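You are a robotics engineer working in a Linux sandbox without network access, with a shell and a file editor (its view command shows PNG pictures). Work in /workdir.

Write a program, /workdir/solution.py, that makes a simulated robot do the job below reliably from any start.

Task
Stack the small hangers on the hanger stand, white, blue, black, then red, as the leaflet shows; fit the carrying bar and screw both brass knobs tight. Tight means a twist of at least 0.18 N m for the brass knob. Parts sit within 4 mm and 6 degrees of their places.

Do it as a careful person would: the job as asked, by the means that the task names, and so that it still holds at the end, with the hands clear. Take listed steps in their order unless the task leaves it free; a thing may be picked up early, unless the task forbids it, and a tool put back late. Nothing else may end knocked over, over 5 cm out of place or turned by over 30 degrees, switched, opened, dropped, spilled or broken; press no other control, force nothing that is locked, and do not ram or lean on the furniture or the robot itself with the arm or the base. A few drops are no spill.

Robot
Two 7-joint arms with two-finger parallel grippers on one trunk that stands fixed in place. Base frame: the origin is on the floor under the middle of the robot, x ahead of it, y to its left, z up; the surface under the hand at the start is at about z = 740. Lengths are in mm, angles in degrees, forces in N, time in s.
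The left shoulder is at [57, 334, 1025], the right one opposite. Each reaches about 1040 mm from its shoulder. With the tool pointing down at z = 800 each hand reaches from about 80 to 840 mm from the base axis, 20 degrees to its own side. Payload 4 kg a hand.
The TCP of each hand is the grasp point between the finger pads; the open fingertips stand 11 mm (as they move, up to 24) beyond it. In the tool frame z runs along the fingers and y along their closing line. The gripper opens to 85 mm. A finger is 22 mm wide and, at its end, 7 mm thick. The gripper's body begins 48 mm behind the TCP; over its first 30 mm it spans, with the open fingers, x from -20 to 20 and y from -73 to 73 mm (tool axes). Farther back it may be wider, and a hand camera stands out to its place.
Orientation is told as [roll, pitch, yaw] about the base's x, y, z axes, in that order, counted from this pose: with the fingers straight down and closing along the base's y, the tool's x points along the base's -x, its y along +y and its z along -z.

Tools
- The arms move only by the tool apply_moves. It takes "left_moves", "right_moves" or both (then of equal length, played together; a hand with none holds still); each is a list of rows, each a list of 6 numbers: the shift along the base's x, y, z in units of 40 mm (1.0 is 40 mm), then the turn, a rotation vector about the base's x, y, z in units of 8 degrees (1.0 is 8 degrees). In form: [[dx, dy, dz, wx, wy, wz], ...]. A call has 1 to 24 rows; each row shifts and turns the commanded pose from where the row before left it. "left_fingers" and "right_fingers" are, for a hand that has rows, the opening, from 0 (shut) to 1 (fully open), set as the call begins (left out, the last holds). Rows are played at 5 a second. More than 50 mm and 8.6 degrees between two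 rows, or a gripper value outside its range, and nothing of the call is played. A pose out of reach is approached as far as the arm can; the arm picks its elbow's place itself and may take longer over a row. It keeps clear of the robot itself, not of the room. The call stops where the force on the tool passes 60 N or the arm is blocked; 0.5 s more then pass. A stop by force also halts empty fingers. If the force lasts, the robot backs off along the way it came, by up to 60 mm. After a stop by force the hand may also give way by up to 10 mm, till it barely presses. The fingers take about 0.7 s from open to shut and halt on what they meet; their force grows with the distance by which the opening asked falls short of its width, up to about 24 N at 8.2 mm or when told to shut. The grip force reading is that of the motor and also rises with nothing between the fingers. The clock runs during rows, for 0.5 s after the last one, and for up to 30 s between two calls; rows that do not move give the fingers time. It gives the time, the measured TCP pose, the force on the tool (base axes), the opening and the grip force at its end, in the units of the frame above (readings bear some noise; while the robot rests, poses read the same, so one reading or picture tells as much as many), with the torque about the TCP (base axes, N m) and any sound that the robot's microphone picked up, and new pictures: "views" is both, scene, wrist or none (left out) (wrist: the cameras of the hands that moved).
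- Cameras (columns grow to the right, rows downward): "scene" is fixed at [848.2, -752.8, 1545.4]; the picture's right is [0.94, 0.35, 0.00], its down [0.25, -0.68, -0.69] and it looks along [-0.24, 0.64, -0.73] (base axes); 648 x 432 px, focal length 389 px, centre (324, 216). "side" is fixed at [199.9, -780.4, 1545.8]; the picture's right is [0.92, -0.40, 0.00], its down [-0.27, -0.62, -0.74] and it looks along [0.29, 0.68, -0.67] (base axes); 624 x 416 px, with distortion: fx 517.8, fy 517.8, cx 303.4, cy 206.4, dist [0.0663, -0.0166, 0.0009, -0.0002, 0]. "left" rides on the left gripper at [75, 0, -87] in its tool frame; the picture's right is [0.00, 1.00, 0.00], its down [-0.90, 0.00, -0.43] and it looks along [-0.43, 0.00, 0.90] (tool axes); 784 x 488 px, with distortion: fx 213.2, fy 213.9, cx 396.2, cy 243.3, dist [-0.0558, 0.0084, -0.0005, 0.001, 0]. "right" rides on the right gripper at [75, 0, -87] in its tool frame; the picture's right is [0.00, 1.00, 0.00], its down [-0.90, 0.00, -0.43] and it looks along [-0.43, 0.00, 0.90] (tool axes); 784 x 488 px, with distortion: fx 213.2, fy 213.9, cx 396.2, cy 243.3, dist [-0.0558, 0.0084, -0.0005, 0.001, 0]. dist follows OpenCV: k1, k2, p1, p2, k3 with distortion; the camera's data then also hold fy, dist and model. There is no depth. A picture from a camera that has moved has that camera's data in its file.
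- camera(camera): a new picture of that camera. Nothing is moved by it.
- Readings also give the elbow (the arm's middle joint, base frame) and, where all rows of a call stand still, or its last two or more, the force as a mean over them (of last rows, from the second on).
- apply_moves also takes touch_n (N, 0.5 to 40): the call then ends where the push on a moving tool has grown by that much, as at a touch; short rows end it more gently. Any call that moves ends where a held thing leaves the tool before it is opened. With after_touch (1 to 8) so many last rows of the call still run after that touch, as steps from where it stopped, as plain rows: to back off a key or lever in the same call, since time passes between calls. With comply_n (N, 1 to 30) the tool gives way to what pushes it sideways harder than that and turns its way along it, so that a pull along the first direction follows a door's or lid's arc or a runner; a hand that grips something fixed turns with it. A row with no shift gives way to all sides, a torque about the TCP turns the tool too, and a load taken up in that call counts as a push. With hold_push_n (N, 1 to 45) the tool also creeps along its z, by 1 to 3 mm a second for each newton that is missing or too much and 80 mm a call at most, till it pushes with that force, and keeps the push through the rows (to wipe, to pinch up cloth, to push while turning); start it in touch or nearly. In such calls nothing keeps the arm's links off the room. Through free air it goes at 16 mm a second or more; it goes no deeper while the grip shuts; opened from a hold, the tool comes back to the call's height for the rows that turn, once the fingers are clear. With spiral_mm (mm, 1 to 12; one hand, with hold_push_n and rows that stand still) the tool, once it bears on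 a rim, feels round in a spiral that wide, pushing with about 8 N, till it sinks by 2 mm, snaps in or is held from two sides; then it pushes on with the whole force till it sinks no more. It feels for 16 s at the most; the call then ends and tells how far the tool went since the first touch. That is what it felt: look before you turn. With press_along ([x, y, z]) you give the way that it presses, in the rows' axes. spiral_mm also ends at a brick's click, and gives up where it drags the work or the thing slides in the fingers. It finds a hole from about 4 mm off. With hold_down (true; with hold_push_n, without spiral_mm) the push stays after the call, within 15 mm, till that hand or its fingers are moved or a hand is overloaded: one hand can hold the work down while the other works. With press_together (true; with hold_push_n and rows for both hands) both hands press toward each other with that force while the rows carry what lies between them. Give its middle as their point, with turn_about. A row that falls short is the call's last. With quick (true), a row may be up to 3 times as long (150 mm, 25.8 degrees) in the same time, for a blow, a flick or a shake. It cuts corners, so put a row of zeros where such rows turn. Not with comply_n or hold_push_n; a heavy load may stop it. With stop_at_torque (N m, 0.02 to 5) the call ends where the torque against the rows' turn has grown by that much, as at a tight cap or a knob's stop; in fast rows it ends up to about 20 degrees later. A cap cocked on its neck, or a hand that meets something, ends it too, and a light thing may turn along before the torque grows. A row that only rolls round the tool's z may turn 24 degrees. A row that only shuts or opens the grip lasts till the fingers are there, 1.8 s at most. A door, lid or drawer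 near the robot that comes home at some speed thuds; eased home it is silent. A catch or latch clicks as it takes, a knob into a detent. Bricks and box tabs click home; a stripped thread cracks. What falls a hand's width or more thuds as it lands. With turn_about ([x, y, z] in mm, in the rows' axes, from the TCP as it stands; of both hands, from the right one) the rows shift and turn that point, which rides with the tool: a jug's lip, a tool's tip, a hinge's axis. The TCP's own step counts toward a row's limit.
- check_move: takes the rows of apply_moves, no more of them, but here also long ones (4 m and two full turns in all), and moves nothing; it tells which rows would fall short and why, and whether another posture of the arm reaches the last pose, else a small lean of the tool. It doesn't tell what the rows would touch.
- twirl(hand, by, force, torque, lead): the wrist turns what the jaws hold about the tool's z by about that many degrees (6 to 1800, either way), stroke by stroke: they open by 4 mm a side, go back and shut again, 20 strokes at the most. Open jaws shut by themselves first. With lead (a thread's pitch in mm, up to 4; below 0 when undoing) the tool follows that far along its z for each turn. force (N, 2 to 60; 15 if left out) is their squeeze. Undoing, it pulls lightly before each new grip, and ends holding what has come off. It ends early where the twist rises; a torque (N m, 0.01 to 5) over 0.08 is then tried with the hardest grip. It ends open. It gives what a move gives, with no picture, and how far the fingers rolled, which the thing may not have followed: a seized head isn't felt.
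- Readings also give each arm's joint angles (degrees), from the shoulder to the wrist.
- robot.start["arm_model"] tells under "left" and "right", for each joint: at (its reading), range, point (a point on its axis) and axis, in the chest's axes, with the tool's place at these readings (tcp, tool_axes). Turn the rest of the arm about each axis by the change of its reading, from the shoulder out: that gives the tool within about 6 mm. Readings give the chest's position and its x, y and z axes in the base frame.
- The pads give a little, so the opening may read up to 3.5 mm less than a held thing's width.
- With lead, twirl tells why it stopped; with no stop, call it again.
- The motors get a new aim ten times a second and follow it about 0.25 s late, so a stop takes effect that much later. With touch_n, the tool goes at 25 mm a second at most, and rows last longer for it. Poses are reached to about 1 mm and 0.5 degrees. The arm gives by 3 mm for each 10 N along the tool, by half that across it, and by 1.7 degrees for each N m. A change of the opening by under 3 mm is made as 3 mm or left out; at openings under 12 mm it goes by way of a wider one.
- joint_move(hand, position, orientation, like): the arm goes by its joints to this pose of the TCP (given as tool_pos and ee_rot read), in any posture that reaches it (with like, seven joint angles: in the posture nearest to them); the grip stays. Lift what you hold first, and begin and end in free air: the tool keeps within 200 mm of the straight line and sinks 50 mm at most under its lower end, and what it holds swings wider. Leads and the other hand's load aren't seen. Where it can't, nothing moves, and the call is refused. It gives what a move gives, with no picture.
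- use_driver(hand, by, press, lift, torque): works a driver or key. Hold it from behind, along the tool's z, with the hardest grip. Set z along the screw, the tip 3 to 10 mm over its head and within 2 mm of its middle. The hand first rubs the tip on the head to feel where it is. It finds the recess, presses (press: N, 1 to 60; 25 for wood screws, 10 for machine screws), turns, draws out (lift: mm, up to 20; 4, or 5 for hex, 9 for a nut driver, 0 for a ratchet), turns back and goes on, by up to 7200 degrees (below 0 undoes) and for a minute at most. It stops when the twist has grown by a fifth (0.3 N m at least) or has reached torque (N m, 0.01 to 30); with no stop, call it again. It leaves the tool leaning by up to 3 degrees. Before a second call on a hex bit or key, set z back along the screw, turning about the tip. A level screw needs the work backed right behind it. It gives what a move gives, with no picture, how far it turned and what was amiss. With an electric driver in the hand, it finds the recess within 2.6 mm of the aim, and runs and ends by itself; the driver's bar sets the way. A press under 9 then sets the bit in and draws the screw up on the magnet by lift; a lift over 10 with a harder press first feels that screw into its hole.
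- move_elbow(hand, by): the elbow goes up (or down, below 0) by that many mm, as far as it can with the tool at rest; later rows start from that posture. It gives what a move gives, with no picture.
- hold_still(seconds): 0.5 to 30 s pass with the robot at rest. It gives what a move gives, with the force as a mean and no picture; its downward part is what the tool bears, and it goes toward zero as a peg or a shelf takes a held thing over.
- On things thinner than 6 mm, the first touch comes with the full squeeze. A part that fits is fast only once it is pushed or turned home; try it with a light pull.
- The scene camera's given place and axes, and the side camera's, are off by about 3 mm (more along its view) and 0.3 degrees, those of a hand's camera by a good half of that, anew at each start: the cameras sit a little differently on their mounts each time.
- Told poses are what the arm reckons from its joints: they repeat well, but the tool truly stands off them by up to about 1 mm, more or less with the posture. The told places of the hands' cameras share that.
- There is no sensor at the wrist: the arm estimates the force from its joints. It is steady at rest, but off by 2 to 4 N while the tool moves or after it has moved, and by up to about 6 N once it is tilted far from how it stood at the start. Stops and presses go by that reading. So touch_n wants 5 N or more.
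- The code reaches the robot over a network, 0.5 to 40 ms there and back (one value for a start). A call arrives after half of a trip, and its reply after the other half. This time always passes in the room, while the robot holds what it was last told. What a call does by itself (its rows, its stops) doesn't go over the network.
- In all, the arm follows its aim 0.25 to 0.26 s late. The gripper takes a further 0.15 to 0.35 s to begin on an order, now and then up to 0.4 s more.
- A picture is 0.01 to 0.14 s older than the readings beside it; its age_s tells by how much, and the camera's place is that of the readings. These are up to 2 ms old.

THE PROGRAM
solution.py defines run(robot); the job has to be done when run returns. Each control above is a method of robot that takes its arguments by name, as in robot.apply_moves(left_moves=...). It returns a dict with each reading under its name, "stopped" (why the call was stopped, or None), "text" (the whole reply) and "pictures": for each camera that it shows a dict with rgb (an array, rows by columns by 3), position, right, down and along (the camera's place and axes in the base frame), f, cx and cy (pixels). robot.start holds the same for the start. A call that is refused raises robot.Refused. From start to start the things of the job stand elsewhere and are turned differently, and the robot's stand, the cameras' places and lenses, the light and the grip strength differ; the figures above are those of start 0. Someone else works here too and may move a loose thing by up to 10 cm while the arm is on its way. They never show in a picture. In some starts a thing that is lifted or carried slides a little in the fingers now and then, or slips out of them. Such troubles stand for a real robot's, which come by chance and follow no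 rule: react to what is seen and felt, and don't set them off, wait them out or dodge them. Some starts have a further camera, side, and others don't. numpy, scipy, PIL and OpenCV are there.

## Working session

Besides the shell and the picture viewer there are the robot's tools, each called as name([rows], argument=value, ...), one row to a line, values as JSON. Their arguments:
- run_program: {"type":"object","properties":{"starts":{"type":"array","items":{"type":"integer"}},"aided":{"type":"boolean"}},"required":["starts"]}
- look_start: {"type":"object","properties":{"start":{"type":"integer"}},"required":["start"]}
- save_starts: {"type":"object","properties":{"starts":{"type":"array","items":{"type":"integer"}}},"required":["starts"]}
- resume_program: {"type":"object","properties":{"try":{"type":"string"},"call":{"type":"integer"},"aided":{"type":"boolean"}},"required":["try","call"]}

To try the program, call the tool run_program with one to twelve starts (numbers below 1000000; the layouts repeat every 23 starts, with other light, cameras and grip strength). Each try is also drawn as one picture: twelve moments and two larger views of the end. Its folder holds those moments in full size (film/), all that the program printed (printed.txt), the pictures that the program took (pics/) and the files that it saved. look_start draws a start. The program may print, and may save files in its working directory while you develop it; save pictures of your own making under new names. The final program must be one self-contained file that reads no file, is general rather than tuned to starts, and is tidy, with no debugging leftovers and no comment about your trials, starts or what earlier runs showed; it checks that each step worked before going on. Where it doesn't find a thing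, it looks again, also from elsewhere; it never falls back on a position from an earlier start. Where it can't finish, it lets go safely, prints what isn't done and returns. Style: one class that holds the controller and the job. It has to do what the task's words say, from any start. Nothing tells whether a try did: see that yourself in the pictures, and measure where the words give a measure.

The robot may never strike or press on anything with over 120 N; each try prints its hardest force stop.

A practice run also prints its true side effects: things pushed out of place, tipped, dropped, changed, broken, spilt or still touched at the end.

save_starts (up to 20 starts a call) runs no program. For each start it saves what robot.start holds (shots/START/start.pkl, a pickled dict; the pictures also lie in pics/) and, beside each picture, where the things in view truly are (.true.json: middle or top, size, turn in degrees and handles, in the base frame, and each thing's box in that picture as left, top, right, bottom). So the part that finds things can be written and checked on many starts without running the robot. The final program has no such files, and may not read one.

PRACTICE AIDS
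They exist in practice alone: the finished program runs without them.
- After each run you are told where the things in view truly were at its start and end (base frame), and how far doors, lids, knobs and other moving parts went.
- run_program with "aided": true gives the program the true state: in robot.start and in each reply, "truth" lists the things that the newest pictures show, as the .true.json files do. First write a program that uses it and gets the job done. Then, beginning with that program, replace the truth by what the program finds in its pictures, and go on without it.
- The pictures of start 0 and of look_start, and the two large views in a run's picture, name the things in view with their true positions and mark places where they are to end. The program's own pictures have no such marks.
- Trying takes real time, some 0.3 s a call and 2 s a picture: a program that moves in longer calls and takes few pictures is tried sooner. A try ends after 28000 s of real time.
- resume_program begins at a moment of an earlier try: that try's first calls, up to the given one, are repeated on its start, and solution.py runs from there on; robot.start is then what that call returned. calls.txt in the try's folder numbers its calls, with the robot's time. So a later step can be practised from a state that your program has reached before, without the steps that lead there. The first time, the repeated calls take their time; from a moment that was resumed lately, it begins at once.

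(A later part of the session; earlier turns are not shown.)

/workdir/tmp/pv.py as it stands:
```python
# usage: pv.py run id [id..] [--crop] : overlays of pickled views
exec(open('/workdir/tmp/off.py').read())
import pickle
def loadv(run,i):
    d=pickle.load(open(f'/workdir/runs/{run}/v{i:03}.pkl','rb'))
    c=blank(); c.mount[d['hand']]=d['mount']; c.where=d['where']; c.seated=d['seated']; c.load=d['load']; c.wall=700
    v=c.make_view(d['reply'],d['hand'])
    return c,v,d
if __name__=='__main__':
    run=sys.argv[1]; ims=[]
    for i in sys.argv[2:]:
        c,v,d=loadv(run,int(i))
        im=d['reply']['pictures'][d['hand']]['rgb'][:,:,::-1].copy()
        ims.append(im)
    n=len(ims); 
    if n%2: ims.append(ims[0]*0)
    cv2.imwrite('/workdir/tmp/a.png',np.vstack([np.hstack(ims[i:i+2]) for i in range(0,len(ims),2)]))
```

```bash
cd /workdir && cat tmp/dbg.py; cat tmp/s5.py; cat tmp/u4.py; ls runs/034_start50; cat tmp/lg.sh; cat tmp/mkres.py
```

```text
import pickle, sys, time, traceback
np.set_printoptions(precision=1, suppress=True, linewidth=200)
def P6(f): return np.r_[f[:3,3],Rotation.from_matrix(f[:3,:3]).as_euler('xyz',degrees=True)]
class Dev(Caddy):
    n=0; k=0
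    def __init__(s,robot):
        s.log=open('log.txt','w'); super().__init__(robot); s.worst=0; s.truth=[]
    def say(s,*a): print(f"[{s.n} t{s.last['time']:.0f}]",*a,file=s.log,flush=True)
    def call(s,control,**a):
        st=super().call(control,**a); s.n+=1; l=s.last
        h=a.get('hand') or ('left' if 'left_moves' in a else 'right')
        s.worst=max(s.worst,l['left_elbow'][1] if s.n>3 else 0)
        s.say('   .',control,h,len(a.get(h+'_moves',[])),s.read_pose(l,h),'F',np.array(l[h+'_force']),'Tz',l[h+'_ft_torque'][2],'gap',l[h+'_finger_gap'],l[h+'_grip_force'],'q7',l[h+'_joint angles'][6],'%.0f'%s.posture(h,s.pose(h)[None])[2][0],'el',np.array(l[h+'_elbow']),st or '',l.get('fingers rolled',''),[x for x in l['text'].split('\n') if 'sound' in x or 'heard' in x or 'microph' in x] or '')
        if l.get('truth'): s.truth=l['truth']
        if control=='twirl' or 'spiral_mm' in a: s.say('TEXT',{k:v for k,v in l.items() if not k.startswith(('left','right','chest','pict','truth','text'))},[x for x in l['text'].split('\n') if not x.startswith(('left','right','chest','time'))])
        return st
    def make_view(s,reply,hand):
        v=super().make_view(reply,hand); s.k+=1; v['id']=s.k
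        pickle.dump(dict(reply={k:x for k,x in reply.items() if k!='text'},hand=hand,mount=s.mount[hand],mounts=dict(s.mount),wall=s.wall,where=dict(s.where),load=s.load,seated=dict(s.seated),setbacks=list(s.setbacks),tight=set(s.tight),call=s.n),open(f'v{s.k:03}.pkl','wb'))
        return v
    def err(s,name,f):
        kind=s.kind(name)
        if kind=='stud':
            T=[t for t in s.truth if t['name']=='hanger stand']
            if not T: return ''
            P=s.place(s.frame(*T[0]['centre'][:2],740,yaw=T[0]['yaw']),[(122,-28,108),(-122,-28,108)])-f[:3,3]
            return f'err {-P[np.linalg.norm(P,axis=1).argmin()]}'
        nm={'hanger':'small hanger','knob':'brass knob','bar':'carrying bar','stand':'hanger stand'}[kind]
        c=s.place(f,{'hanger':(0,60.5,5),'knob':(0,0,11),'bar':(0,0,6),'stand':(0,28,60)}[kind])
        T=[t for t in s.truth if t['name']==nm]
        if not T: return ''
        t=min(T,key=lambda t:np.linalg.norm(c-t['centre']))
        return f"err {c-t['centre']} {0 if kind=='knob' else (s.heading(f)-t['yaw']+90)%180-90:.1f} tilt {t['tilt']}"
    def fit(s,name,prior,views,*a,**k):
        f,c,sh=super().fit(name,prior,views,*a,**k)
        s.say(' fit',sys._getframe(1).f_code.co_name,name,[v['id'] for v in views],P6(f),'d',P6(np.linalg.inv(prior)@f),f'n{c:.0f} sh{sh:.2f}',s.err(name,f))
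        return f,c,sh
    def match(s,kind,*a,**k):
        f,sc=super().match(kind,*a,**k); s.say(' match',kind,P6(f),f'{sc:.2f}'); return f,sc
    def pick(s,name,hand,grip,twin):
        s.say('PICK',name,hand,s.poses_of(s.grips[s.kind(name)][0][grip])[0]); return super().pick(name,hand,grip,twin)
    def next_shift(s,holes,misses):
        r=super().next_shift(holes,misses)
        if misses: s.say('MISS',P6(misses[-1][0]),misses[-1][1],'next',P6(r))
        return r
    def find_stud(s,hand,seat):
        s.goal=super().find_stud(hand,seat); return s.goal
    def start_knob(s,hand,seat):
        super().start_knob(hand,seat)
        if s.goal is not None: s.say('DROPPED at',(s.tool(s.pose(hand))@s.load[1]-s.goal)[:3,3]@s.tool(s.pose(hand))[:3,:3])
    def report(s,t):
        tb=traceback.extract_tb(t.__traceback__); s.say('TROUBLE',t,[x.name for x in tb if x.name!='g'][1:]); str(t).startswith('inj') or print(f'!{s.n}',str(t)[:90]); s.nt=getattr(s,'nt',0)+1
        if s.nt>=s.maxt: raise SystemError('stop')
    maxt=12
def wrapm(n):
    def g(s,*a,**k):
        s.say(n.upper(),*[x if not isinstance(x,np.ndarray) or x.ndim<2 else P6(x) for x in a if not isinstance(x,(dict,list))]); r=getattr(Caddy,n)(s,*a,**k)
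        if n in('thread_on','in_seat','lower'): s.say(n,'->',r)
        return r
    setattr(Dev,n,g)
for n in('tighten','slide','relay','aim','thread_on','confirm','in_seat','install','survey','lower','put_down','free_hands','examine','set_upright'):
    if hasattr(Caddy,n): wrapm(n)
def run(robot):
    d=Dev(robot); t0=time.process_time()
    try: d.run()
    except Exception as e:
        d.say(traceback.format_exc()); print('EXC',repr(e))
    print('seated',len(d.seated),'tight',len(d.tight),'wall',d.wall,'elbow gap',round(d.wall-d.worst),'cpu',round(time.process_time()-t0))
import sys; VV=sys.argv[1:]; sys.argv=sys.argv[:1]
exec(open('/workdir/tmp/k7.py').read())
runs=[l.split('/')[-2] for l in sorted(glob.glob('/workdir/runs/02[2-7]_*/log.txt'))]
S=[s for s in seqs('bar',runs,7) if len(s[1])>=3]
print(len(S),sum(len(s[1]) for s in S))
C={}
def go2(label,first,later,contrast):
    CONTRAST['wood']=contrast; E=[]; SH=[]
    for run,ids in S:
        load=None
            c,v,d=loadv(run,i)
            if load: c.load=load
            IN_HAND['bar']=later if k>1 else first
            res=[]; old=c.fit
            def spy(*a,**k): r=old(*a,**k); res.append(r); return r
            c.fit=spy; c.measure_load(v,False); load=c.load
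            e=terr(c,d["reply"].get("truth") or [],load[0],v["tool"]@load[1])
            if e is None or k==0: continue
            if abs(e[4])>90: e[4]=c.lean(v["tool"]@load[1])-(180-(c.lean(v["tool"]@load[1])-e[4]))
            SH.append(res[0][2])
            if abs(e[0])>2.5 or abs(e[4])>3: print('   ',label,run,i,k,e,'%.2f'%res[0][2])
            else: E.append(e)
    E=np.array(E); print(label,len(E),'rms',np.sqrt((E**2).mean(0)),'p95',np.percentile(np.abs(E),95,axis=0),'max',np.abs(E).max(0),'share',np.percentile(SH,[5,25,50]),flush=True)
V={'0':((6,.5,1,1,1.5,.7),(6,.5,1,1,1.5,.7),(0,-1,0)),
   '1':((6,.5,1,1,1.5,.7),(6,.5,1,1,1.5,.7),ANY),
   '2':((6,.7,1.5,3,3,1),(1,.7,1.5,2,3,1),ANY),
   '3':((6,.7,1.5,3,3,1),(1,.7,1.5,2,3,1),(0,-1,0)),
   '4':((6,.5,1,3,3,1),(.5,.5,1,1.5,3,.7),ANY),
   '5':((6,.5,1,3,3,1),(6,.5,1,1.5,3,.7),ANY)}
V['a']=((2,.7,1.5,3,3,1),)*2+((0,-1,0),)
V['b']=((1,.7,1.5,3,3,1),)*2+((0,-1,0),)
V['c']=((1,.5,1,2,2,.7),)*2+((0,-1,0),)
V['d']=((1,.7,2,5,5,1),)*2+((0,-1,0),)
for k in VV: go2(k,*V[k])
exec(open('/workdir/tmp/pv.py').read().split("if __name__")[0])
import json,pickle
def frompic(c,run,i,hand,told,gap):
    p=json.load(open(f'/workdir/runs/{run}/pics/{i:03}_{hand}.json')); p['rgb']=cv2.imread(f'/workdir/runs/{run}/pics/{i:03}_{hand}.png')[:,:,::-1].copy()
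    tool=c.camera_frame(p)@np.linalg.inv(told); P=c.poses_of(tool)[0]
    return c.make_view({'pictures':{hand:p},hand+'_tool_pos':P[:3],hand+'_ee_rot':P[3:],hand+'_finger_gap':gap},hand),P
I=[i for i in range(30,45) if (lambda d:d['load'] and d['load'][0]=='bar')(pickle.load(open(f'/workdir/runs/034_start50/v{i:03}.pkl','rb')))]
c,v,d=loadv('034_start50',I[0]); h=d['hand']
told=np.linalg.inv(c.tool(c.read_pose(d['reply'],h)))@c.camera_frame(d['reply']['pictures'][h])
fit0=c.fit
def fit(*a,**k):
    r=fit0(*a,**k); c.r=r; return r
c.fit=fit
ims=[]
for i in (181,185,188,192,197,200,205,209,212,217,221,232):
    v,P=frompic(c,'033_start50',i,h,told,25.5)
    f=c.measure_load(v,False)
    st=c.where['stand']; g=np.linalg.inv(st)@c.r[0]
    print(i,P.round(1),'n%.0f sh%.2f'%c.r[1:],'held',pose(np.linalg.inv(c.load[1])).round(1),'holes',c.place(g,[(POST,0,0),(-POST,0,0)]).round(1).tolist())
    if i>=205: ims.append(draw(c,v,{'bar':c.r[0]},z=1)[:400,150:650])
cv2.imwrite('/workdir/tmp/a.png',np.vstack([np.hstack(ims[i:i+3]) for i in range(0,6,3)]))
calls.txt
film
film.png
log.txt
pics
printed.txt
solution.py
v001.pkl
v002.pkl
v003.pkl
v004.pkl
v005.pkl
v006.pkl
v007.pkl
v008.pkl
v009.pkl
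v010.pkl
v011.pkl
v012.pkl
v013.pkl
v014.pkl
v015.pkl
v016.pkl
v017.pkl
v018.pkl
v019.pkl
v020.pkl
v021.pkl
v022.pkl
v023.pkl
v024.pkl
v025.pkl
v026.pkl
v027.pkl
v028.pkl
v029.pkl
v030.pkl
v031.pkl
v032.pkl
v033.pkl
v034.pkl
v035.pkl
v036.pkl
v037.pkl
v038.pkl
v039.pkl
v040.pkl
v041.pkl
v042.pkl
v043.pkl
v044.pkl
v045.pkl
v046.pkl
v047.pkl
v048.pkl
v049.pkl
#!/bin/bash
# usage: lg.sh run from to  -> compact log incl. calls
awk -v a=${2:-0} -v b=${3:-99999} '{ if (match($0,/^\[[0-9]+/)) n=substr($0,2,RLENGTH-1)+0; if (n>=a && n<=b) print }' /workdir/runs/$1/log.txt | sed -E 's/ +/ /g; s/\[ /[/g; s/ \]/]/g; s/apply_moves //; s/ el \[[^]]*\]//' | cut -c1-${W:-190}
# usage: mkres.py run viewid  -> prints snippet defining restore(robot)
import sys,pickle,base64,glob
d=pickle.load(open(f'/workdir/runs/{sys.argv[1]}/v{int(sys.argv[2]):03}.pkl','rb'))
st=dict(mounts=d['mounts'],wall=d['wall'],where=d['where'],load=d['load'],seated=d['seated'],lens={k:v for k,v in d['reply']['pictures'][d['hand']].items() if k in('f','fy','cx','cy','dist')})
print("import base64\nSTATE=pickle.loads(base64.b64decode(%r))"%base64.b64encode(pickle.dumps(st)).decode())
print('''def restore(robot):
    MODEL.update(robot.start)
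    class R:
        start=MODEL
        def __getattr__(s,k): return getattr(robot,k)
    d=Dev(R()); d.robot=robot; d.last=robot.start
    d.mount,d.wall,d.where,d.load,d.seated=(STATE[k] for k in('mounts','wall','where','load','seated'))
    for h in HANDS:
        d.lens[h]=dict(STATE['lens'],free=np.ones((488,784),np.uint8))
    return d
''')
s=pickle.load(open('/workdir/shots/0/start.pkl','rb'))
print('MODEL=',repr({'arm_model':s['arm_model']}))
```

```bash
cd /workdir && python3 tmp/u4.py 2>&1 | tail -20; sed -n 176,240p runs/033_start50/calls.txt | cut -c1-220; cat runs/033_start50/printed.txt
```

```text
181 [791.6  -7.9 816.2 -11.4 -27.1  89.1] n240 sh0.88 held [ -46.7    4.1   31.5 -168.2   27.4 -174.8] holes [[-112.5, 190.4, 43.9], [127.6, 147.0, 45.0]]
185 [719.6   1.1 969.3 -11.8 -27.3  99.3] n184 sh0.87 held [ -47.3    3.6   31.8 -169.9   27.4 -175.7] holes [[-131.1, 90.4, 197.5], [112.9, 89.8, 197.6]]
188 [633.9 -14.6 905.2 -10.1 -27.5  98.9] n209 sh0.78 held [ -47.1    6.1   30.  -161.2   27.1 -171.5] holes [[-121.5, 0.5, 133.4], [122.5, 1.0, 135.2]]
192 [630.7 -14.3 892.4 -18.6 -26.9 102.8] n221 sh0.81 held [ -47.1    4.1   30.9 -167.9   27.6 -174.8] holes [[-122.4, 2.0, 122.1], [121.6, 3.2, 122.1]]
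197 [721.7   0.7 969.3 -11.9 -27.9 100. ] n186 sh0.88 held [ -47.5    3.5   31.7 -170.2   27.9 -175.9] holes [[-130.8, 90.5, 197.9], [113.2, 92.8, 197.5]]
200 [633.6 -14.7 905.3  -9.8 -27.8  98.8] n212 sh0.79 held [ -47.4    5.5   30.4 -163.3   27.8 -172.6] holes [[-121.6, -0.1, 132.9], [122.3, 1.1, 135.2]]
205 [630.2 -15.6 882.8 -16.6 -27.8 101.8] n225 sh0.83 held [ -47.7    4.2   31.4 -167.8   28.8 -174.6] holes [[-121.4, 1.5, 110.3], [122.6, 1.4, 112.4]]
209 [720.1   0.4 968.7 -12.5 -28.6  99.8] n180 sh0.87 held [ -48.     3.3   32.  -170.8   29.  -176.2] holes [[-131.0, 90.6, 196.3], [113.0, 90.9, 197.1]]
212 [634.  -15.4 905.1  -8.9 -29.3  98.3] n200 sh0.75 held [ -47.6    5.1   30.3 -164.    29.1 -172.7] holes [[-121.2, 0.3, 133.3], [122.8, 0.9, 134.9]]
217 [631.7 -15.1 885.3 -15.5 -28.9 102.6] n181 sh0.73 held [ -49.6    4.4   29.9 -165.6   34.6 -172.9] holes [[-120.3, 0.3, 99.2], [122.6, 2.5, 122.7]]
221 [722.7  -1.2 929.7 -14.3 -34.4 101.2] n27 sh0.19 held [ -49.6    4.4   29.9 -165.6   34.6 -172.9] holes [[-133.3, 93.8, 139.0], [108.3, 91.6, 173.2]]
232 [ 535.5 -193.3  822.5  -14.3  -34.9  145.2] n50 sh0.32 held [ -54.5    4.2   26.5 -165.1   39.9 -172. ] holes [[88.9, -228.8, 40.6], [265.8, -62.0, 62.0]]
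176 275.2 s apply_moves
177 276.7 s check_move
178 278.4 s apply_moves
179 279.1 s apply_moves
180 281.6 s apply_moves
181 282.5 s apply_moves
182 285.1 s apply_moves
183 285.8 s apply_moves
184 288.7 s apply_moves
185 288.8 s check_move
186 290.3 s apply_moves
187 291.0 s apply_moves
188 292.7 s apply_moves
189 293.1 s check_move
190 295.3 s apply_moves
191 297.4 s apply_moves
192 297.4 s check_move
193 298.6 s apply_moves
194 300.9 s apply_moves
195 301.2 s check_move
196 302.7 s apply_moves
197 303.4 s apply_moves
198 305.7 s apply_moves
199 308.0 s apply_moves
200 308.4 s check_move
201 311.3 s apply_moves
202 312.0 s apply_moves
203 314.2 s apply_moves
204 315.7 s apply_moves
205 318.4 s apply_moves
206 319.6 s apply_moves
207 320.3 s apply_moves
208 323.5 s apply_moves
209 325.2 s apply_moves
210 325.2 s check_move
211 327.8 s apply_moves
212 329.7 s apply_moves
213 331.2 s apply_moves
214 331.9 s apply_moves
215 332.0 s check_move
216 332.9 s apply_moves
217 332.9 s check_move
218 335.2 s apply_moves
219 337.4 s apply_moves
220 339.5 s apply_moves
221 340.2 s apply_moves
222 340.2 s check_move
223 342.2 s apply_moves
224 342.9 s apply_moves
225 342.9 s check_move
226 345.2 s apply_moves
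227 347.4 s apply_moves
228 349.5 s apply_moves
229 349.6 s check_move
230 351.9 s apply_moves
231 354.0 s apply_moves
232 356.1 s apply_moves
233 356.9 s apply_moves
234 356.9 s check_move
235 358.8 s apply_moves
236 359.5 s apply_moves
237 359.6 s check_move
238 361.9 s apply_moves
239 364.0 s apply_moves
240 366.1 s apply_moves
At 291 s: the bar is not seen in the hand.
At 299 s: the right arm stopped: stopped in row 3 (right hand): the force on the tool passed its limit at 60 N (the readings are from after the stop); the commanded pose is now the measured one.
At 306 s: the right arm stopped: stopped in row 3 (right hand): the force on the tool passed its limit at 74 N (the readings are from after the stop); the commanded pose is now the measured one.
At 320 s: the bar is not where it was.
All parts are seated and both knobs are tight.
```

```bash
cd /workdir && cat tmp/k7.py; cat tmp/pv.py; grep -n "make_grips" -A32 src/e_plan.py | head -90
```

```text
import sys; B=sys.argv; sys.argv=sys.argv[:1]
exec(open('/workdir/tmp/k3.py').read())
RUNS='015_start9 017_start1 017_start2 017_start3 021_start0 021_start7 021_start5 021_start8'.split()
def seqs(want,runs=RUNS,most=9):
    S=[]
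    for run in runs:
        cur=None
        for line in open(f'/workdir/runs/{run}/log.txt'):
            if 'PICK' in line: cur=[]; S.append((run,cur))
            m=re.search(r'fit measure_load (.*) \[(\d+)\]',line)
            if m and Caddy.kind(m[1])==want and len(cur)<most: cur.append(int(m[2]))
    return [s for s in S if s[1]]
def go(want,label,S,verbose=False):
    E=[]
    for run,ids in S:
        load=None; out=[]
        for i in ids:
            c,v,d=loadv(run,i)
            if load: c.load=load
            f0=v['tool']@c.load[1]
            if want=='hanger' and 755<f0[2,3]<795 and load: continue
            f=c.measure_load(v,False); load=c.load; e=terr(c,d["reply"]["truth"],load[0],v["tool"]@load[1])
            if e is None: continue
            if abs(e[4])>90: e[4]=c.lean(f)-(180-(c.lean(f)-e[4]))
            E.append(e); out.append(f"{i}:{e[0]:.1f},{e[1]:.1f},{e[2]:.1f},{e[4]:.1f}")
        if verbose: print(run,*out)
    E=np.array(E); print(label,len(E),'rms',np.sqrt((E**2).mean(0)),'mean',E.mean(0),'max',np.abs(E).max(0),flush=True)
if len(B)>1: exec(B[1])
# usage: pv.py run id [id..] [--crop] : overlays of pickled views
exec(open('/workdir/tmp/off.py').read())
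import pickle
def loadv(run,i):
    d=pickle.load(open(f'/workdir/runs/{run}/v{i:03}.pkl','rb'))
    c=blank(); c.mount[d['hand']]=d['mount']; c.where=d['where']; c.seated=d['seated']; c.load=d['load']; c.wall=700
    v=c.make_view(d['reply'],d['hand'])
    return c,v,d
if __name__=='__main__':
    run=sys.argv[1]; ims=[]
    for i in sys.argv[2:]:
        c,v,d=loadv(run,int(i))
        im=d['reply']['pictures'][d['hand']]['rgb'][:,:,::-1].copy()
        ims.append(im)
    n=len(ims); 
    if n%2: ims.append(ims[0]*0)
    cv2.imwrite('/workdir/tmp/a.png',np.vstack([np.hstack(ims[i:i+2]) for i in range(0,len(ims),2)]))
3:    def make_grips(self, kind):
4-        """Ways to take a part: the tool's frames in the part's, and their costs."""
5-        if kind == 'hanger':
6-            spots = [(x, -13, 0, abs(x) / 100) for x in (0, 25, -25, 50, -50)]
7-            spots += [(side * x, 68.7 - .446 * x, -24 * side, .3 + x / 100) for x in (45, 65) for side in (1, -1)]
8-            ways = itertools.product(spots, (0, 180), (0, 10, -10, 20, -20, 28, -28), (0,))
9-        elif kind == 'bar':
10-            spots = [(x, 0, 0, abs(x) / 60) for x in (0, 25, -25, -35, -45, 50, -55)]
11-            ways = itertools.product(spots, (0,), (0, 10, -10, 20, -20, 28, -28), (0, 5, -5, 10, -10))
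12-        else:
13-            pitches = (0, 15, -15, 25, -25, 35, -35, 45, -45, 85, -85, 135, -135)
14-            ways = itertools.product([(0, 0, 0, 0)], (0,), pitches, (0,))
15-        frames, costs = [], []
16-        for (x, y, yaw, cost), flip, pitch, roll in ways:
17-            z = (3.5 if kind == 'knob' else 2) + np.abs(np.sin(np.radians([pitch, roll]))) @ (11, OPENING[kind] / 2 + 7)
18-            tips = self.frame(x, y, min(z, 11.3), roll) @ self.tool((0, 0, 0, 0, pitch, yaw + flip))
19-            frames.append(tips @ self.frame(z=6 * (abs(pitch) == 85) - TIP))
20-            costs.append(cost + (min(abs(pitch), 45) / 30) ** 2 + (roll / 8) ** 2)
21-        return np.array(frames), np.array(costs)
22-
23-    def twins(self, name, f):
24-        """The frames at which a part looks the same as at f."""
25-        step = {'knob': 15, 'bar': 180}.get(self.kind(name), 360)
26-        return np.array([f @ self.frame(yaw=yaw) for yaw in range(0, 360, step)])
27-
28-    def visit_costs(self, hand, tools, rise, gap, skip):
29-        """The cost of coming down by `rise` to each tool frame; endless where the hand can't."""
30-        poses = self.unwrapped(hand, self.poses_of(tools))
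31-        up = np.array([0, 0, rise, 0, 0, 0])
32-        strain = np.maximum(self.strain(hand, poses), self.strain(hand, poses + up))
33-        costs = np.full(len(poses), np.inf)
34-        fine = strain <= 1
35-        if fine.any():
```

```bash
cd /workdir && for f in runs/02[2-9]_*/log.txt runs/03*/log.txt; do n=$(awk '/INSTALL bar/{p=1} /INSTALL first/{p=0} p&&/MISS/{c++} END{print c+0}' $f); b=$(grep -c "INSTALL bar" $f); [ $b -gt 0 ] && echo -n "$(echo $f | cut -d/ -f2):$n "; done; echo
```

```text
024_start10:0 024_start15:1 024_start21:0 024_start8:0 025_start1:0 025_start11:0 025_start12:0 025_start13:0 025_start14:5 025_start15:0 025_start16:0 025_start17:0 025_start18:0 025_start19:0 025_start4:2 025_start6:0 026_start0:0 026_start2:0 026_start22:0 026_start3:0 027_start1:0 027_start12:0 027_start13:0 027_start17:1 027_start20:0 027_start4:0 027_start6:0 028_start23:5 028_start24:0 028_start25:0 028_start26:1 028_start27:0 028_start28:0 028_start29:0 028_start30:0 028_start31:3 028_start32:0 028_start33:0 028_start34:0 029_start30:1 029_start35:0 029_start36:1 029_start37:0 029_start38:0 029_start39:0 029_start40:0 029_start41:0 029_start42:0 029_start43:0 029_start44:0 029_start45:3 031_start37:0 032_start30:3 034_start50:1 
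```

```bash
cd /workdir && for f in runs/02[4-9]_*/log.txt runs/03*/log.txt; do n=$(awk '/INSTALL bar/{p=1} /INSTALL first/{p=0} p&&/MISS/{c++} END{print c+0}' $f); b=$(grep "PICK bar" $f | sed -E 's/.*PICK bar //; s/ +/ /g' | tr '\n' ';'); s=$(grep -c "SLIDE bar" $f); [ -n "$b" ] && echo "$(echo $f | cut -d/ -f2): miss $n slide $s $b"; done | cut -c1-170; sed -n 35,140p src/e_plan.py
```

```text
024_start10: miss 0 slide 0 right [-61. 2. 30.1 -5. -28. 0. ];
024_start15: miss 1 slide 0 left [-61. -2. 30.1 5. -28. -0. ];left [36. 2. 30.1 -5. 28. -0. ];
024_start21: miss 0 slide 1 right [-61. 0. 27.9 0. -28. 0. ];
024_start8: miss 0 slide 0 left [ 7.9 4.1 32. -10. 20. -0. ];
025_start1: miss 0 slide 0 left [ 8. 2. 30. -5. 20. 0.];left [ 8. 2. 30. -5. 20. 0.];left [ 8. 2. 30. -5. 20. 0.];
025_start11: miss 0 slide 0 right [-61. 2. 30.1 -5. -28. 0. ];
025_start12: miss 0 slide 1 right [-32.9 4.1 32. -10. -20. 0. ];
025_start13: miss 0 slide 0 right [-61. 2. 30.1 -5. -28. 0. ];
025_start14: miss 5 slide 0 left [ -8. -2. 30. 5. -20. 0.];right [ -8. 0. 27.8 0. -20. 0. ];
025_start15: miss 0 slide 0 left [-61. -2. 30.1 5. -28. -0. ];left [-36. -2. 30.1 5. -28. -0. ];
025_start16: miss 0 slide 0 right [-54.1 2. 29.2 -5. -10. 0. ];
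025_start17: miss 0 slide 1 left [ 8. 2. 30. -5. 20. 0.];right [-29.1 0. 27.1 0. -10. 0. ];
025_start18: miss 0 slide 0 right [-33. 2. 30. -5. -20. -0.];
025_start19: miss 0 slide 0 left [ -8. 0. 27.8 0. -20. 0. ];left [ -8. 0. 27.8 0. -20. 0. ];left [ -8. 0. 27.8 0. -20. 0. ];
025_start4: miss 2 slide 0 right [-61. 2. 30.1 -5. -28. 0. ];left [-58. -2. 30. 5. -20. 0.];left [-58. -2. 30. 5. -20. 0.];
025_start6: miss 0 slide 0 left [-39.1 4.1 32.1 -10. 28. -0. ];
026_start0: miss 0 slide 0 right [11. -2. 30.1 5. 28. 0. ];right [ 8. 0. 27.8 0. 20. 0. ];
026_start2: miss 0 slide 0 left [-29.1 -2. 29.2 5. -10. -0. ];left [-49.1 0. 27.1 0. -10. 0. ];
026_start22: miss 0 slide 0 right [11. -2. 30.1 5. 28. 0. ];left [ 8. 2. 30. -5. 20. 0.];left [ 8. 2. 30. -5. 20. 0.];
026_start3: miss 0 slide 0 left [ 7.9 4.1 32. -10. 20. -0. ];left [ 8. 0. 27.8 0. 20. 0. ];
027_start1: miss 0 slide 0 left [ 8. 2. 30. -5. 20. 0.];left [11. 2. 30.1 -5. 28. -0. ];left [ 8. 0. 27.8 0. 20. 0. ];
027_start12: miss 0 slide 2 right [-42.9 4.1 32. -10. -20. 0. ];right [-59.1 2. 29.2 -5. -10. 0. ];
027_start13: miss 0 slide 0 left [ 7.9 4.1 32. -10. 20. -0. ];left [-25. 0. 25.5 0. 0. 0. ];
027_start17: miss 1 slide 1 left [ 8. 2. 30. -5. 20. 0.];left [ 8. 0. 27.8 0. 20. 0. ];
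027_start20: miss 0 slide 0 left [-17. 2. 30. -5. 20. 0.];left [ 8. 2. 30. -5. 20. 0.];
027_start4: miss 0 slide 0 right [-45.9 4.1 31.7 -10. -28. 0. ];left [ 8. 0. 27.8 0. 20. 0. ];
027_start6: miss 0 slide 1 right [ 8. -2. 30. 5. 20. -0.];right [11. 0. 27.9 0. 28. 0. ];
028_start23: miss 5 slide 0 right [11. -2. 30.1 5. 28. 0. ];right [-20.9 0. 27.1 0. 10. 0. ];
028_start24: miss 0 slide 0 left [ 8. 2. 30. -5. 20. 0.];
028_start25: miss 0 slide 0 left [-29.1 -2. 29.2 5. -10. -0. ];
028_start26: miss 1 slide 0 left [ 8. 2. 30. -5. 20. 0.];left [ 7.9 4.1 32. -10. 20. -0. ];left [-59.1 2. 29.2 -5. -10. 0. ];left [ 8. 0. 27.8 0. 20. 0. ];
028_start27: miss 0 slide 0 right [-45.9 4.1 31.7 -10. -28. 0. ];right [35.9 -4.1 31.7 10. 28. 0. ];
028_start28: miss 0 slide 0 right [-37. -2. 30. 5. 20. -0.];
028_start29: miss 0 slide 1 right [ 8. -2. 30. 5. 20. -0.];
028_start30: miss 0 slide 1 left [ 8. 2. 30. -5. 20. 0.];left [ 8. 2. 30. -5. 20. 0.];
028_start31: miss 3 slide 0 right [-65.9 4.1 31.7 -10. -28. 0. ];
028_start32: miss 0 slide 0 left [ 8. 0. 27.8 0. 20. 0. ];
028_start33: miss 0 slide 0 right [-66. 2. 30.1 -5. -28. 0. ];
028_start34: miss 0 slide 0 right [-66. 2. 30.1 -5. -28. 0. ];right [-56. 2. 30.1 -5. -28. 0. ];
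029_start30: miss 1 slide 1 left [ 8. 1.9 30. -5.3 19.9 -1.8];
029_start35: miss 0 slide 0 right [-66. 3.6 31.7 -11.3 -27.5 5.3];
029_start36: miss 1 slide 0 left [ 8. 3.8 32. -10.6 19.7 -3.6];
029_start37: miss 0 slide 0 left [ 8. 1.9 30. -5.3 19.9 -1.8];
029_start38: miss 0 slide 0 left [-56. -1.8 30.1 5.7 -27.9 -2.7];
029_start39: miss 0 slide 0 right [-39.1 2. 29.2 -5.1 -10. 0.9];
029_start40: miss 0 slide 1 left [ 8. 1.9 30. -5.3 19.9 -1.8];
029_start41: miss 0 slide 0 right [-29.1 4. 31.2 -10.2 -9.8 1.8];
029_start42: miss 0 slide 0 left [-49.1 0. 27.1 0. -10. 0. ];
029_start43: miss 0 slide 0 left [-17. 1.9 30. -5.3 19.9 -1.8];
029_start44: miss 0 slide 1 right [ 8. -1.9 30. 5.3 19.9 1.8];
029_start45: miss 3 slide 0 right [11. -1.8 30.1 5.7 27.9 2.7];
031_start37: miss 0 slide 1 left [ 8. 1.9 30. -5.3 19.9 -1.8];left [-39.1 -2. 29.2 5.1 -10. -0.9];
032_start30: miss 3 slide 2 left [ 8. 0. 27.8 0. 20. 0. ];left [-25. 0. 25.5 0. 0. 0. ];
034_start50: miss 1 slide 0 right [-46. 3.6 31.7 -11.3 -27.5 5.3];
        if fine.any():
            room = np.min([self.room(poses[fine] + up * part, gap, skip) for part in (0, .3, .6, 1)], 0)
            costs[fine] = np.where(room > 1.5, 1.5 * strain[fine] ** 2 + np.maximum(1 - room / 10, 0), np.inf)
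        return costs.reshape(tools.shape[:-2])

    def put_costs(self, hand, name, goal):
        """For each grip and each twin of the goal, the cost of putting the part there."""
        kind = self.kind(name)
        tools = self.twins(name, goal)[None] @ self.grips[kind][0][:, None]
        on_stand = goal[2, 3] > TABLE + PLATE - 2
        costs = self.visit_costs(hand, tools, TABLE + STUD + 15 - goal[2, 3] if on_stand else 45, OPENING[kind],
                                 (name, *self.seated))
        if kind == 'bar' and on_stand:      # the end under the camera has to be in the picture
            ends = np.linalg.inv(self.grips[kind][0])[:, :3] @ (-POST - 21, 0, HEIGHT[kind], 1)
            costs[~self.shows(dict(self.lens[hand], frame=self.mount[hand]), ends)] = np.inf
        if kind == 'knob' and on_stand:
            costs[tools[..., 2, 2] > -.999] = np.inf
            costs += np.minimum(self.visit_costs(hand, tools @ self.frame(-40, 0, -28), 0, 28, tuple(self.where)), 2)
        return costs

    def both_hands(self, name, goal):
        return {hand: self.put_costs(hand, name, goal) for hand in HANDS}

    def choose(self, name, source, put_costs):
        """The cheapest (cost, hand, grip, twin of the source, twin of the goal) by which a part can be carried."""
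        kind, best = self.kind(name), (np.inf,)
        grips, own = self.grips[kind]
        for hand, put in put_costs.items():
            take = self.visit_costs(hand, self.twins(name, source)[None] @ grips[:, None], 45, OPENING[kind], (name,))
            costs = own + take.min(1) + put.min(1)
            for part, used, grip in self.tried:
                if (part, used) == (name, hand):
                    costs += .15 + .3 * (np.arange(len(costs)) == grip)
            i = costs.argmin()
            if costs[i] < best[0]:
                best = (costs[i], hand, i, take[i].argmin(), put[i].argmin())
        return best

    def spare_room(self, name, f, heights=(5,)):
        """How far a part at f would lie from the other things, at these heights over its underside."""
        points = self.place(f, [(x, y, z) for x, y in self.shapes[self.kind(name)]['rim'][::6] for z in heights])
        skip = (name, *self.seated) if name == 'stand' else (name,)
        return min(self.wall - 20 - points[:, 1].max(), points[:, 0].min() - 270, points[:, 1].min() + 470,
                   *(self.distance(other, g, points).min() for other, g in self.where.items() if other not in skip))

    def free_places(self, name, headings, margin=45):
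        """Places on the bare table for a part, the most central first."""
        places = [self.frame(x, y, TABLE, yaw=yaw) for x in range(340, 700, 40) for y in range(-320, 321, 40)
                  for yaw in headings]
        places.sort(key=lambda f: np.hypot(f[0, 3] - 480, f[1, 3]))
        return (f for f in places if self.spare_room(name, f, OVERHEAD) > margin)

    def draw_plan(self, name, spots, shift):
        """The cost, the hand and its pose that best draw a part along, at one of these spots of it."""
        f, held = self.where[name], name == 'stand'
        ways = list(itertools.product(spots, (0, -15, -30, -40), range(0, 360, 15)))
        tools = np.array([self.tool((*self.place(f, spot), 0, pitch, yaw)) @ self.frame(-10 * (pitch < 0), 0, -24)
                          for spot, pitch, yaw in ways])
        own = np.array([(pitch / 40) ** 2 + np.abs(spot[0]) / 100 - f[:3, :3] @ spot @ shift / 2e4
                        for spot, pitch, _ in ways])
        gap, lowest, rise = (OPENING['stand'], 0, 65) if held else (0, 12, 30)
        best = (np.inf,)
        for hand in HANDS:
            costs = own + sum(self.visit_costs(hand, self.frame(*shift * part + (0, 0, lowest)) @ tools, rise, gap,
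                                               (name, *self.seated) if held and part else ())
                              for part in (0, .5, 1)) / 3
            if costs.min() < best[0]:
                best = (costs.min(), hand, self.pose_for(hand, tools[costs.argmin()]))
        return best

    def slides(self, name, longest):
        """Shifts toward the robot by which a part can slide over the table without meeting anything."""
        f = self.where[name]
        margin = min(6, self.spare_room(name, f) - 1)
        for angle in np.radians((180, 155, 205, 125, 235, 90, 270)):
            for length in range(15, longest + 1, 15):
                shift = length * np.array([np.cos(angle), np.sin(angle), 0])
                if self.spare_room(name, self.frame(*shift) @ f) < margin:
                    break
                yield shift
```

```bash
cd /workdir && for r in 028_start23 028_start31 029_start45 029_start36 029_start30 034_start50; do echo "=== $r"; awk '/INSTALL bar/{p=1} /INSTALL first/{p=0} p' runs/$r/log.txt | grep -E "measure_load|MISS|lower ->|thread_on ->|TROUBLE|PICK" | sed -E 's/ +/ /g; s/\[ /[/g; s/ \]/]/g; s/ fit measure_load bar//' | cut -c1-170 | head -42; done
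```

```text
=== 028_start23
[165 t300] PICK bar right [11. -2. 30.1 5. 28. 0.]
[171 t310] lower -> -0.9005477035087779
[174 t315] [43] [789.9 -23.7 785. 0.2 -0.3 -91.] d [-0.1 -0.1 0.2 0.1 -0.2 -0.4] n128 sh0.87 
[179 t325] [44] [413.1 182. 897.9 0.1 0.1 -168.8] d [1.2 -0. -0.2 0. 0.2 -1.4] n146 sh0.96 
[181 t328] [45] [551.3 122.5 872.9 -0.1 0.1 -167.7] d [-0.2 0. -0.1 0. -0.1 -0.] n93 sh0.61 
[184 t333] lower -> 10.43583732457762
[185 t334] [46] [550.9 121.5 862. 0.4 -0.2 -167.8] d [-0.2 -0. -0. 0.1 -0.1 -0.1] n80 sh0.53 
[186 t336] thread_on -> False
[188 t339] [47] [412.1 180.2 898.7 -0.1 0.4 -167.5] d [0.7 -0. -0.1 0.1 0.4 0.] n146 sh0.97 
[190 t343] [48] [548.4 121.7 871.5 -0. -1.7 -168.1] d [2.7 0.2 -0.4 -0. -1.9 -0.5] n79 sh0.54 
[190 t343] MISS [-0.7 -0.1 27.4 0.3 -0. -0.1] [np.False_, np.False_] next [1. 0. 0. 0. 0. 0.]
[193 t347] lower -> 13.765518687621807
[194 t348] [49] [552.6 122.5 865.6 0.2 -0.9 -167.6] d [-1.9 -0. -0.1 0. -0.9 -0.1] n80 sh0.55 
[195 t350] thread_on -> False
[197 t353] [50] [411.3 179.2 897.8 0.1 0.1 -167.6] d [0. -0.1 -0.3 -0. 0.2 -0.1] n141 sh0.95 
[199 t358] [51] [551.6 123. 873. -0. -0.3 -168.1] d [-0.6 0.2 -0.1 0.1 -0.3 0.1] n85 sh0.58 
[199 t358] MISS [0.5 -0.1 30.8 0.2 0.1 -0.] [np.False_, np.False_] next [2. 0. 0. 0. 0. 0.]
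[202 t363] lower -> -0.31118341626051915
[203 t364] [52] [547. 122. 851.3 0.3 -1.9 -167.5] d [2.4 -0.3 -0.4 -0.1 -2. 0.6] n64 sh0.46 
[204 t367] lower -> 12.012324438431392
[205 t368] lower -> 12.012324438431392
[206 t371] thread_on -> False
[208 t374] [53] [414.3 183.1 897.9 -0.1 0.1 -168.3] d [-1.1 0.1 -0.3 0. 0.2 -0.3] n135 sh0.96 
[210 t377] [54] [552.1 123.5 873.2 0. -0.4 -168.3] d [-1. 0.1 -0.1 0.1 -0.5 0.] n74 sh0.54 
[210 t377] MISS [1.8 0.6 16.7 0.4 0.1 0.1] [np.False_, np.False_] next [-2. 0. 0. 0. 0. 0.]
[213 t382] lower -> 12.53300926992597
[214 t383] [55] [552.8 123.8 864.5 0. -0.5 -168.] d [0.3 0.1 -0.2 0. -0.6 0.] n76 sh0.55 
[215 t385] thread_on -> False
[217 t388] [56] [411.9 181.9 897.3 -0.1 0. -168.2] d [0.1 -0.1 -0.3 -0. 0.1 -0.1] n134 sh0.96 
[219 t392] [57] [551.2 123.7 873.1 -0. -0.3 -168.1] d [-0.7 0.2 -0.1 0.1 -0.3 0.1] n74 sh0.55 
[219 t392] MISS [-2.2 -0.5 29.5 0. 0. 0.] [np.False_, np.False_] next [-0.5 1.5 0. 0. 0. 0.]
[222 t397] lower -> 11.89737568974897
[223 t397] [58] [551.2 122.2 863.9 0.2 -0.5 -168.2] d [0.7 -0.1 -0.2 0. -0.8 -0.1] n75 sh0.56 
[224 t400] thread_on -> False
[226 t403] [59] [412.8 182.1 897.8 0.2 -0.4 -168.3] d [-0.1 -0.1 -0.2 -0. 0.1 -0.1] n133 sh0.97 
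[228 t406] [60] [549.5 124.8 872.6 -0.3 -0.9 -169.2] d [0.6 0. -0.2 0. -1.1 -0.4] n66 sh0.49 
[228 t406] MISS [-0.9 1.2 29. 0.2 0.3 0.1] [np.False_, np.False_] next [1. -1.5 0. 0. 0. 0.]
[231 t411] lower -> 12.60680357842648
[232 t412] [61] [549.6 126.7 864.5 -0.3 -0.7 -168.8] d [0.1 -0.1 -0.2 0. -0.9 -0.1] n63 sh0.49 
[233 t414] thread_on -> False
[233 t414] TROUBLE the bar does not go over the posts ['install', 'mount_flat']
[239 t423] [62] [619.7 -200. 785.1 0.1 -0.1 146.] d [-0.3 -0.1 -0.2 0. -0.1 -0.] n122 sh0.94 
=== 028_start31
[184 t344] PICK bar right [-65.9 4.1 31.7 -10. -28. 0.]
[193 t362] lower -> 0.365959578653019
[196 t367] [45] [813.7 80.6 783.4 0.4 -0. 82.5] d [0.4 0.6 -0.8 0.2 -0.1 0.1] n142 sh0.87 
[205 t386] [46] [590.6 -8.7 937.5 -0. 0.7 2.3] d [1. -1.4 -0.7 -0.2 0.8 -1.7] n131 sh0.80 
[207 t390] [47] [583.7 80.6 871. 0.3 2. 1.4] d [1. -1.4 -2.8 0.3 2.1 -1.9] n72 sh0.49 
[210 t395] lower -> 4.582025024818222
[211 t396] [48] [584.9 83. 855.1 0.4 0.6 2.7] d [3.7 -0.8 -1.1 0.1 0.3 -1.3] n54 sh0.37 
[212 t398] thread_on -> False
[214 t400] [49] [592.9 -7.1 934.5 -0.2 2.5 3.3] d [-3.3 -0.4 -2.5 -0. 2.3 -0.7] n64 sh0.44 
[216 t404] [50] [582.2 83. 871.9 -0.1 0.6 3.5] d [-0.7 0.2 -1. -0.3 0.7 0.] n69 sh0.48 
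[216 t404] MISS [-1.1 1.4 21.2 0.2 0.3 0.2] [np.False_, np.False_] next [0.5 0. 0. 0. 0. 0.]
[219 t409] lower -> -0.24916526381662152
[220 t409] [51] [582.3 83. 856.6 -0.6 -4.2 4.4] d [-0.6 -0. 4.4 -0.6 -3.9 0.4] n82 sh0.51 
[221 t412] thread_on -> False
[223 t414] [52] [596.2 -6.6 937.6 -0.3 0.1 3.8] d [0.3 -0. -0.3 -0.4 -0. 0.1] n90 sh0.56 
[225 t418] [53] [583.2 82.1 873.1 -0.5 -0.2 4.4] d [0.1 0.1 0.3 -0.5 -0.2 0.1] n83 sh0.52 
[225 t418] MISS [0.3 0.8 17.2 -0. -0.3 0.1] [np.False_, np.True_] next [0.5 0. 0. 0. 0. -0.3]
[228 t423] lower -> -0.012575674882668864
[229 t424] [54] [582.8 82.6 856.6 -0.2 -4.1 4.4] d [0.2 0.3 4.3 -0.2 -3.8 0.6] n88 sh0.52 
[230 t426] thread_on -> False
[232 t429] [55] [593.3 -11.3 937.5 -1. 0.9 2.6] d [-0.8 -3.8 -0.8 -0.9 0.9 -1.7] n134 sh0.80 
[234 t432] [56] [583.8 80.4 872.9 -0.6 -0.4 3.8] d [0.6 -0.5 0.3 -0.5 -0.5 -0.1] n117 sh0.69 
[234 t432] MISS [0.4 0.5 17.3 0.1 -0.2 -0.2] [np.False_, np.True_] next [0.5 -0.5 0. 0. 0. -0.3]
[237 t438] lower -> 0.7366591525358217
[238 t438] [57] [582.6 81.4 853.4 -0.5 -0.7 4.] d [-0.1 0.2 0.3 -0.3 -0.6 0.4] n112 sh0.67 
[239 t442] lower -> 8.194700288386343
[239 t442] thread_on -> True
=== 029_start45
[118 t221] PICK bar right [11. -1.8 30.1 5.7 27.9 2.7]
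[124 t234] lower -> -0.4005477035087779
[127 t239] [35] [773.8 23.7 784.8 0.8 -0.1 -103.] d [-0.6 -0.1 0.4 0.7 0.3 1.] n144 sh0.95 
[131 t246] [36] [414.4 71.6 897.5 0.7 -0. -172.7] d [0.4 0.1 0.3 0.6 0. 0.] n144 sh0.96 
[133 t250] [37] [547. 2.3 873.1 0.5 -0.1 -172.9] d [0.1 0.1 -0. 0.6 0.1 -0.] n138 sh0.91 
[136 t255] lower -> -0.2245850485611527
[137 t256] [38] [545.9 2.2 851.5 0.5 -4.4 -173.8] d [1.2 0. -0.2 0.4 -4.2 -0.6] n106 sh0.76 
[138 t259] thread_on -> False
[141 t264] [39] [416.5 74.5 898. 0.8 -0.5 -173.1] d [-0.2 0.1 0.2 0.8 -0.5 0.1] n136 sh0.97 
[143 t267] [40] [547. 2.1 873. 0.6 -0. -173.1] d [-0.2 0.2 0.1 0.5 -0.2 0.] n130 sh0.92 
[143 t267] MISS [0.8 -0.3 16.7 0.1 -0.3 -0.2] [np.False_, np.True_] next [0.5 0.5 0. 0. 0. 0.]
[146 t272] lower -> 9.03668222362819
[147 t273] [41] [547.7 2. 861.2 0.3 -0.8 -173.2] d [-0.1 -0. 0.2 0. -0.7 -0.1] n124 sh0.89 
[148 t275] thread_on -> False
[150 t278] [42] [417.4 76.5 898.1 0.3 -0.5 -173.4] d [-0. 0. 0. 0.3 -0.1 -0.] n133 sh0.98 
[152 t282] [43] [547.8 2.2 873.7 0. -0. -173.5] d [-0.3 0.1 0. 0.1 -0.2 0.] n129 sh0.96 
[152 t282] MISS [0.2 0.2 26. 0.3 -0. 0.1] [np.False_, np.False_] next [1.5 0.5 0. 0. 0. 0.]
[155 t286] lower -> 0.5204801050972492
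[156 t287] [44] [545.6 2.1 852. 0.3 -5.1 -173.7] d [1.4 -0.1 -0.4 0.4 -5.2 -0.3] n108 sh0.87 
[157 t290] thread_on -> False
[159 t292] [45] [418.8 77.5 897.6 0.2 -0.7 -173.2] d [-0.1 0.1 -0.2 0.1 -0.5 0.1] n118 sh1.00 
[161 t296] [46] [546.6 2.3 873.4 -0. -0.3 -173.3] d [-0.3 0. 0.1 0.2 -0.2 -0.] n105 sh0.88 
[161 t296] MISS [0.7 0.1 17.5 -0. 0.1 -0.1] [np.False_, np.True_] next [1. 1. 0. 0. 0. 0.3]
[164 t302] lower -> 0.0750365372412034
[165 t302] [47] [546.5 1.1 852.3 -0.3 -0.3 -172.6] d [-0.1 0.1 0. 0.1 -0.4 0.2] n111 sh0.94 
[166 t306] lower -> 9.01794939636909
[166 t306] thread_on -> True
=== 029_start36
[148 t289] PICK bar left [8. 3.8 32. -10.6 19.7 -3.6]
[158 t309] lower -> 0.47563621171684645
[161 t314] [39] [796.8 95.6 783.7 -3. 0.4 80.3] d [1.3 -0.3 0.1 -3.2 0.4 0.2] n215 sh0.90 
[166 t325] [40] [480. -4.5 937.7 -0. -0.3 -94.2] d [-0.1 0.1 0.2 -0.2 -0.4 0.1] n226 sh0.95 
[168 t329] [41] [582.3 105. 873. 1.3 -0.8 -94.1] d [-0.3 0.4 0.5 1.3 -0.5 0.1] n210 sh0.89 
[171 t334] lower -> 9.787048627148693
[172 t335] [42] [581.7 104.7 862. -0.7 -0.1 -94.8] d [0. -0.1 0.3 -0.5 -0.3 -0.2] n212 sh0.89 
[173 t338] thread_on -> False
[175 t340] [43] [476.4 -2.1 938.2 -1. 0.1 -94.8] d [0.1 -0.3 -0.1 -0.9 0.1 -0.1] n228 sh0.96 
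[177 t344] [44] [582.2 104.5 872.7 0.8 -0.3 -94.2] d [-0.2 0.2 0.2 0.6 -0.3 0.1] n210 sh0.88 
[177 t344] MISS [-0.2 -0.1 26.7 0.2 -0.2 0.] [np.False_, np.False_] next [1.5 0. 0. 0. 0. 0.]
[180 t350] lower -> 0.37819842772842094
[181 t350] [45] [582.1 103.8 852.9 0.2 -0.1 -94.4] d [0.1 0.1 0.4 -0.1 -0.3 0.] n216 sh0.91 
[182 t354] lower -> 9.777900685266559
[182 t354] thread_on -> True
=== 029_start30
[324 t676] PICK bar left [8. 1.9 30. -5.3 19.9 -1.8]
[333 t696] lower -> 0.2729841554013319
[336 t702] [74] [764.4 243.3 784.4 0.8 -0.2 83.1] d [0.2 0.4 0.2 0.8 -0.1 -0.5] n213 sh0.87 
[339 t708] [75] [567. 155.8 937.2 -0.3 0.2 91.] d [1.4 -0. -0.2 -0.3 0.2 0.4] n212 sh0.89 
[341 t713] [76] [653.7 32.2 872.6 0.3 0.3 91.6] d [0.3 0.1 -0.3 0. 0.3 -0.] n215 sh0.89 
[344 t718] lower -> 10.532099830371521
[345 t718] [77] [654.5 31.4 862.5 -0. 0.7 91.] d [-0.2 -0. -0.1 -0.1 0.4 -0.] n222 sh0.91 
[346 t720] thread_on -> False
[348 t723] [78] [565.6 151.6 937.2 -0.4 -0.4 91.6] d [-1.1 -0. -0.2 0.2 -0.6 -0.] n216 sh0.90 
[350 t728] [79] [654.5 32.8 873. 0.3 -0.1 90.9] d [0.7 0. -0. 0.1 0.4 -0.] n226 sh0.93 
[350 t728] MISS [-0.4 -0.3 27.6 0.1 0.3 -0.2] [np.False_, np.False_] next [1. 0. 0. 0. 0. 0.]
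[353 t733] lower -> -0.2616797762545957
[354 t734] [80] [653.7 33.3 852. 0.2 0. 91.] d [0.3 0. 0.1 0.1 0.1 -0.] n224 sh0.91 
[355 t737] lower -> 9.608978509975714
[355 t737] thread_on -> True
=== 034_start50
[115 t215] PICK bar right [-46. 3.6 31.7 -11.3 -27.5 5.3]
[125 t235] lower -> 0.4659595786530417
[128 t240] [34] [800.7 37.7 783.4 -0.9 0.1 84.] d [-0.1 -0.3 -0.6 -1.1 0.4 0.4] n205 sh0.94 err [-0.4 0.7 -0.6] -0.0 tilt 0
[130 t244] [35] [720.9 46.1 938.1 -0. 0.2 93.9] d [0. -0.1 -0.2 -0.2 0.1 0.] n195 sh0.89 err [-0.1 0.2 -0.9] -0.1 tilt 1
[132 t248] [36] [632. 31.8 874. 7.2 0.4 94.5] d [-0.5 1.6 0.9 7.5 0.4 -0.1] n218 sh0.78 err [-1.2 -0.1 -0.] -0.5 tilt 1
[135 t254] lower -> 10.388568306363823
[136 t254] [37] [634.5 33.5 861.6 -5.3 0.2 94.5] d [-0.1 -1.2 -1. -5.3 0.5 -0.1] n220 sh0.78 err [-0.1 0.5 -0.4] -0.5 tilt 7
[137 t257] thread_on -> False
[139 t259] [38] [721.9 48.7 937.2 -0.6 0.2 94.5] d [0.4 -0.2 -0.4 -0.4 -0. 0.] n243 sh0.86 err [-0.2 0.8 -0.8] -0.5 tilt 2
[141 t263] [39] [634.2 33.1 872.3 -1.7 0.2 94.5] d [0.1 -0.3 -0.2 -1.5 0.1 -0.] n171 sh0.79 err [0. 0.1 -0.7] 0.5 tilt 1
[141 t263] MISS [0.8 -0.1 27.6 -0.1 -0.3 0.1] [np.True_, np.False_] next [0.5 0.5 0. 0. 0. -0.3]
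[144 t269] lower -> 0.32755429753979115
[145 t270] [40] [633. 34.2 852.2 -0.7 0. 94.3] d [-0.1 -0.1 -0. -0.6 0.2 -0.] n173 sh0.80 err [-0.1 0.1 -0.8] 0.3 tilt 0
[146 t274] lower -> 7.724220430209584
[146 t274] thread_on -> True
```

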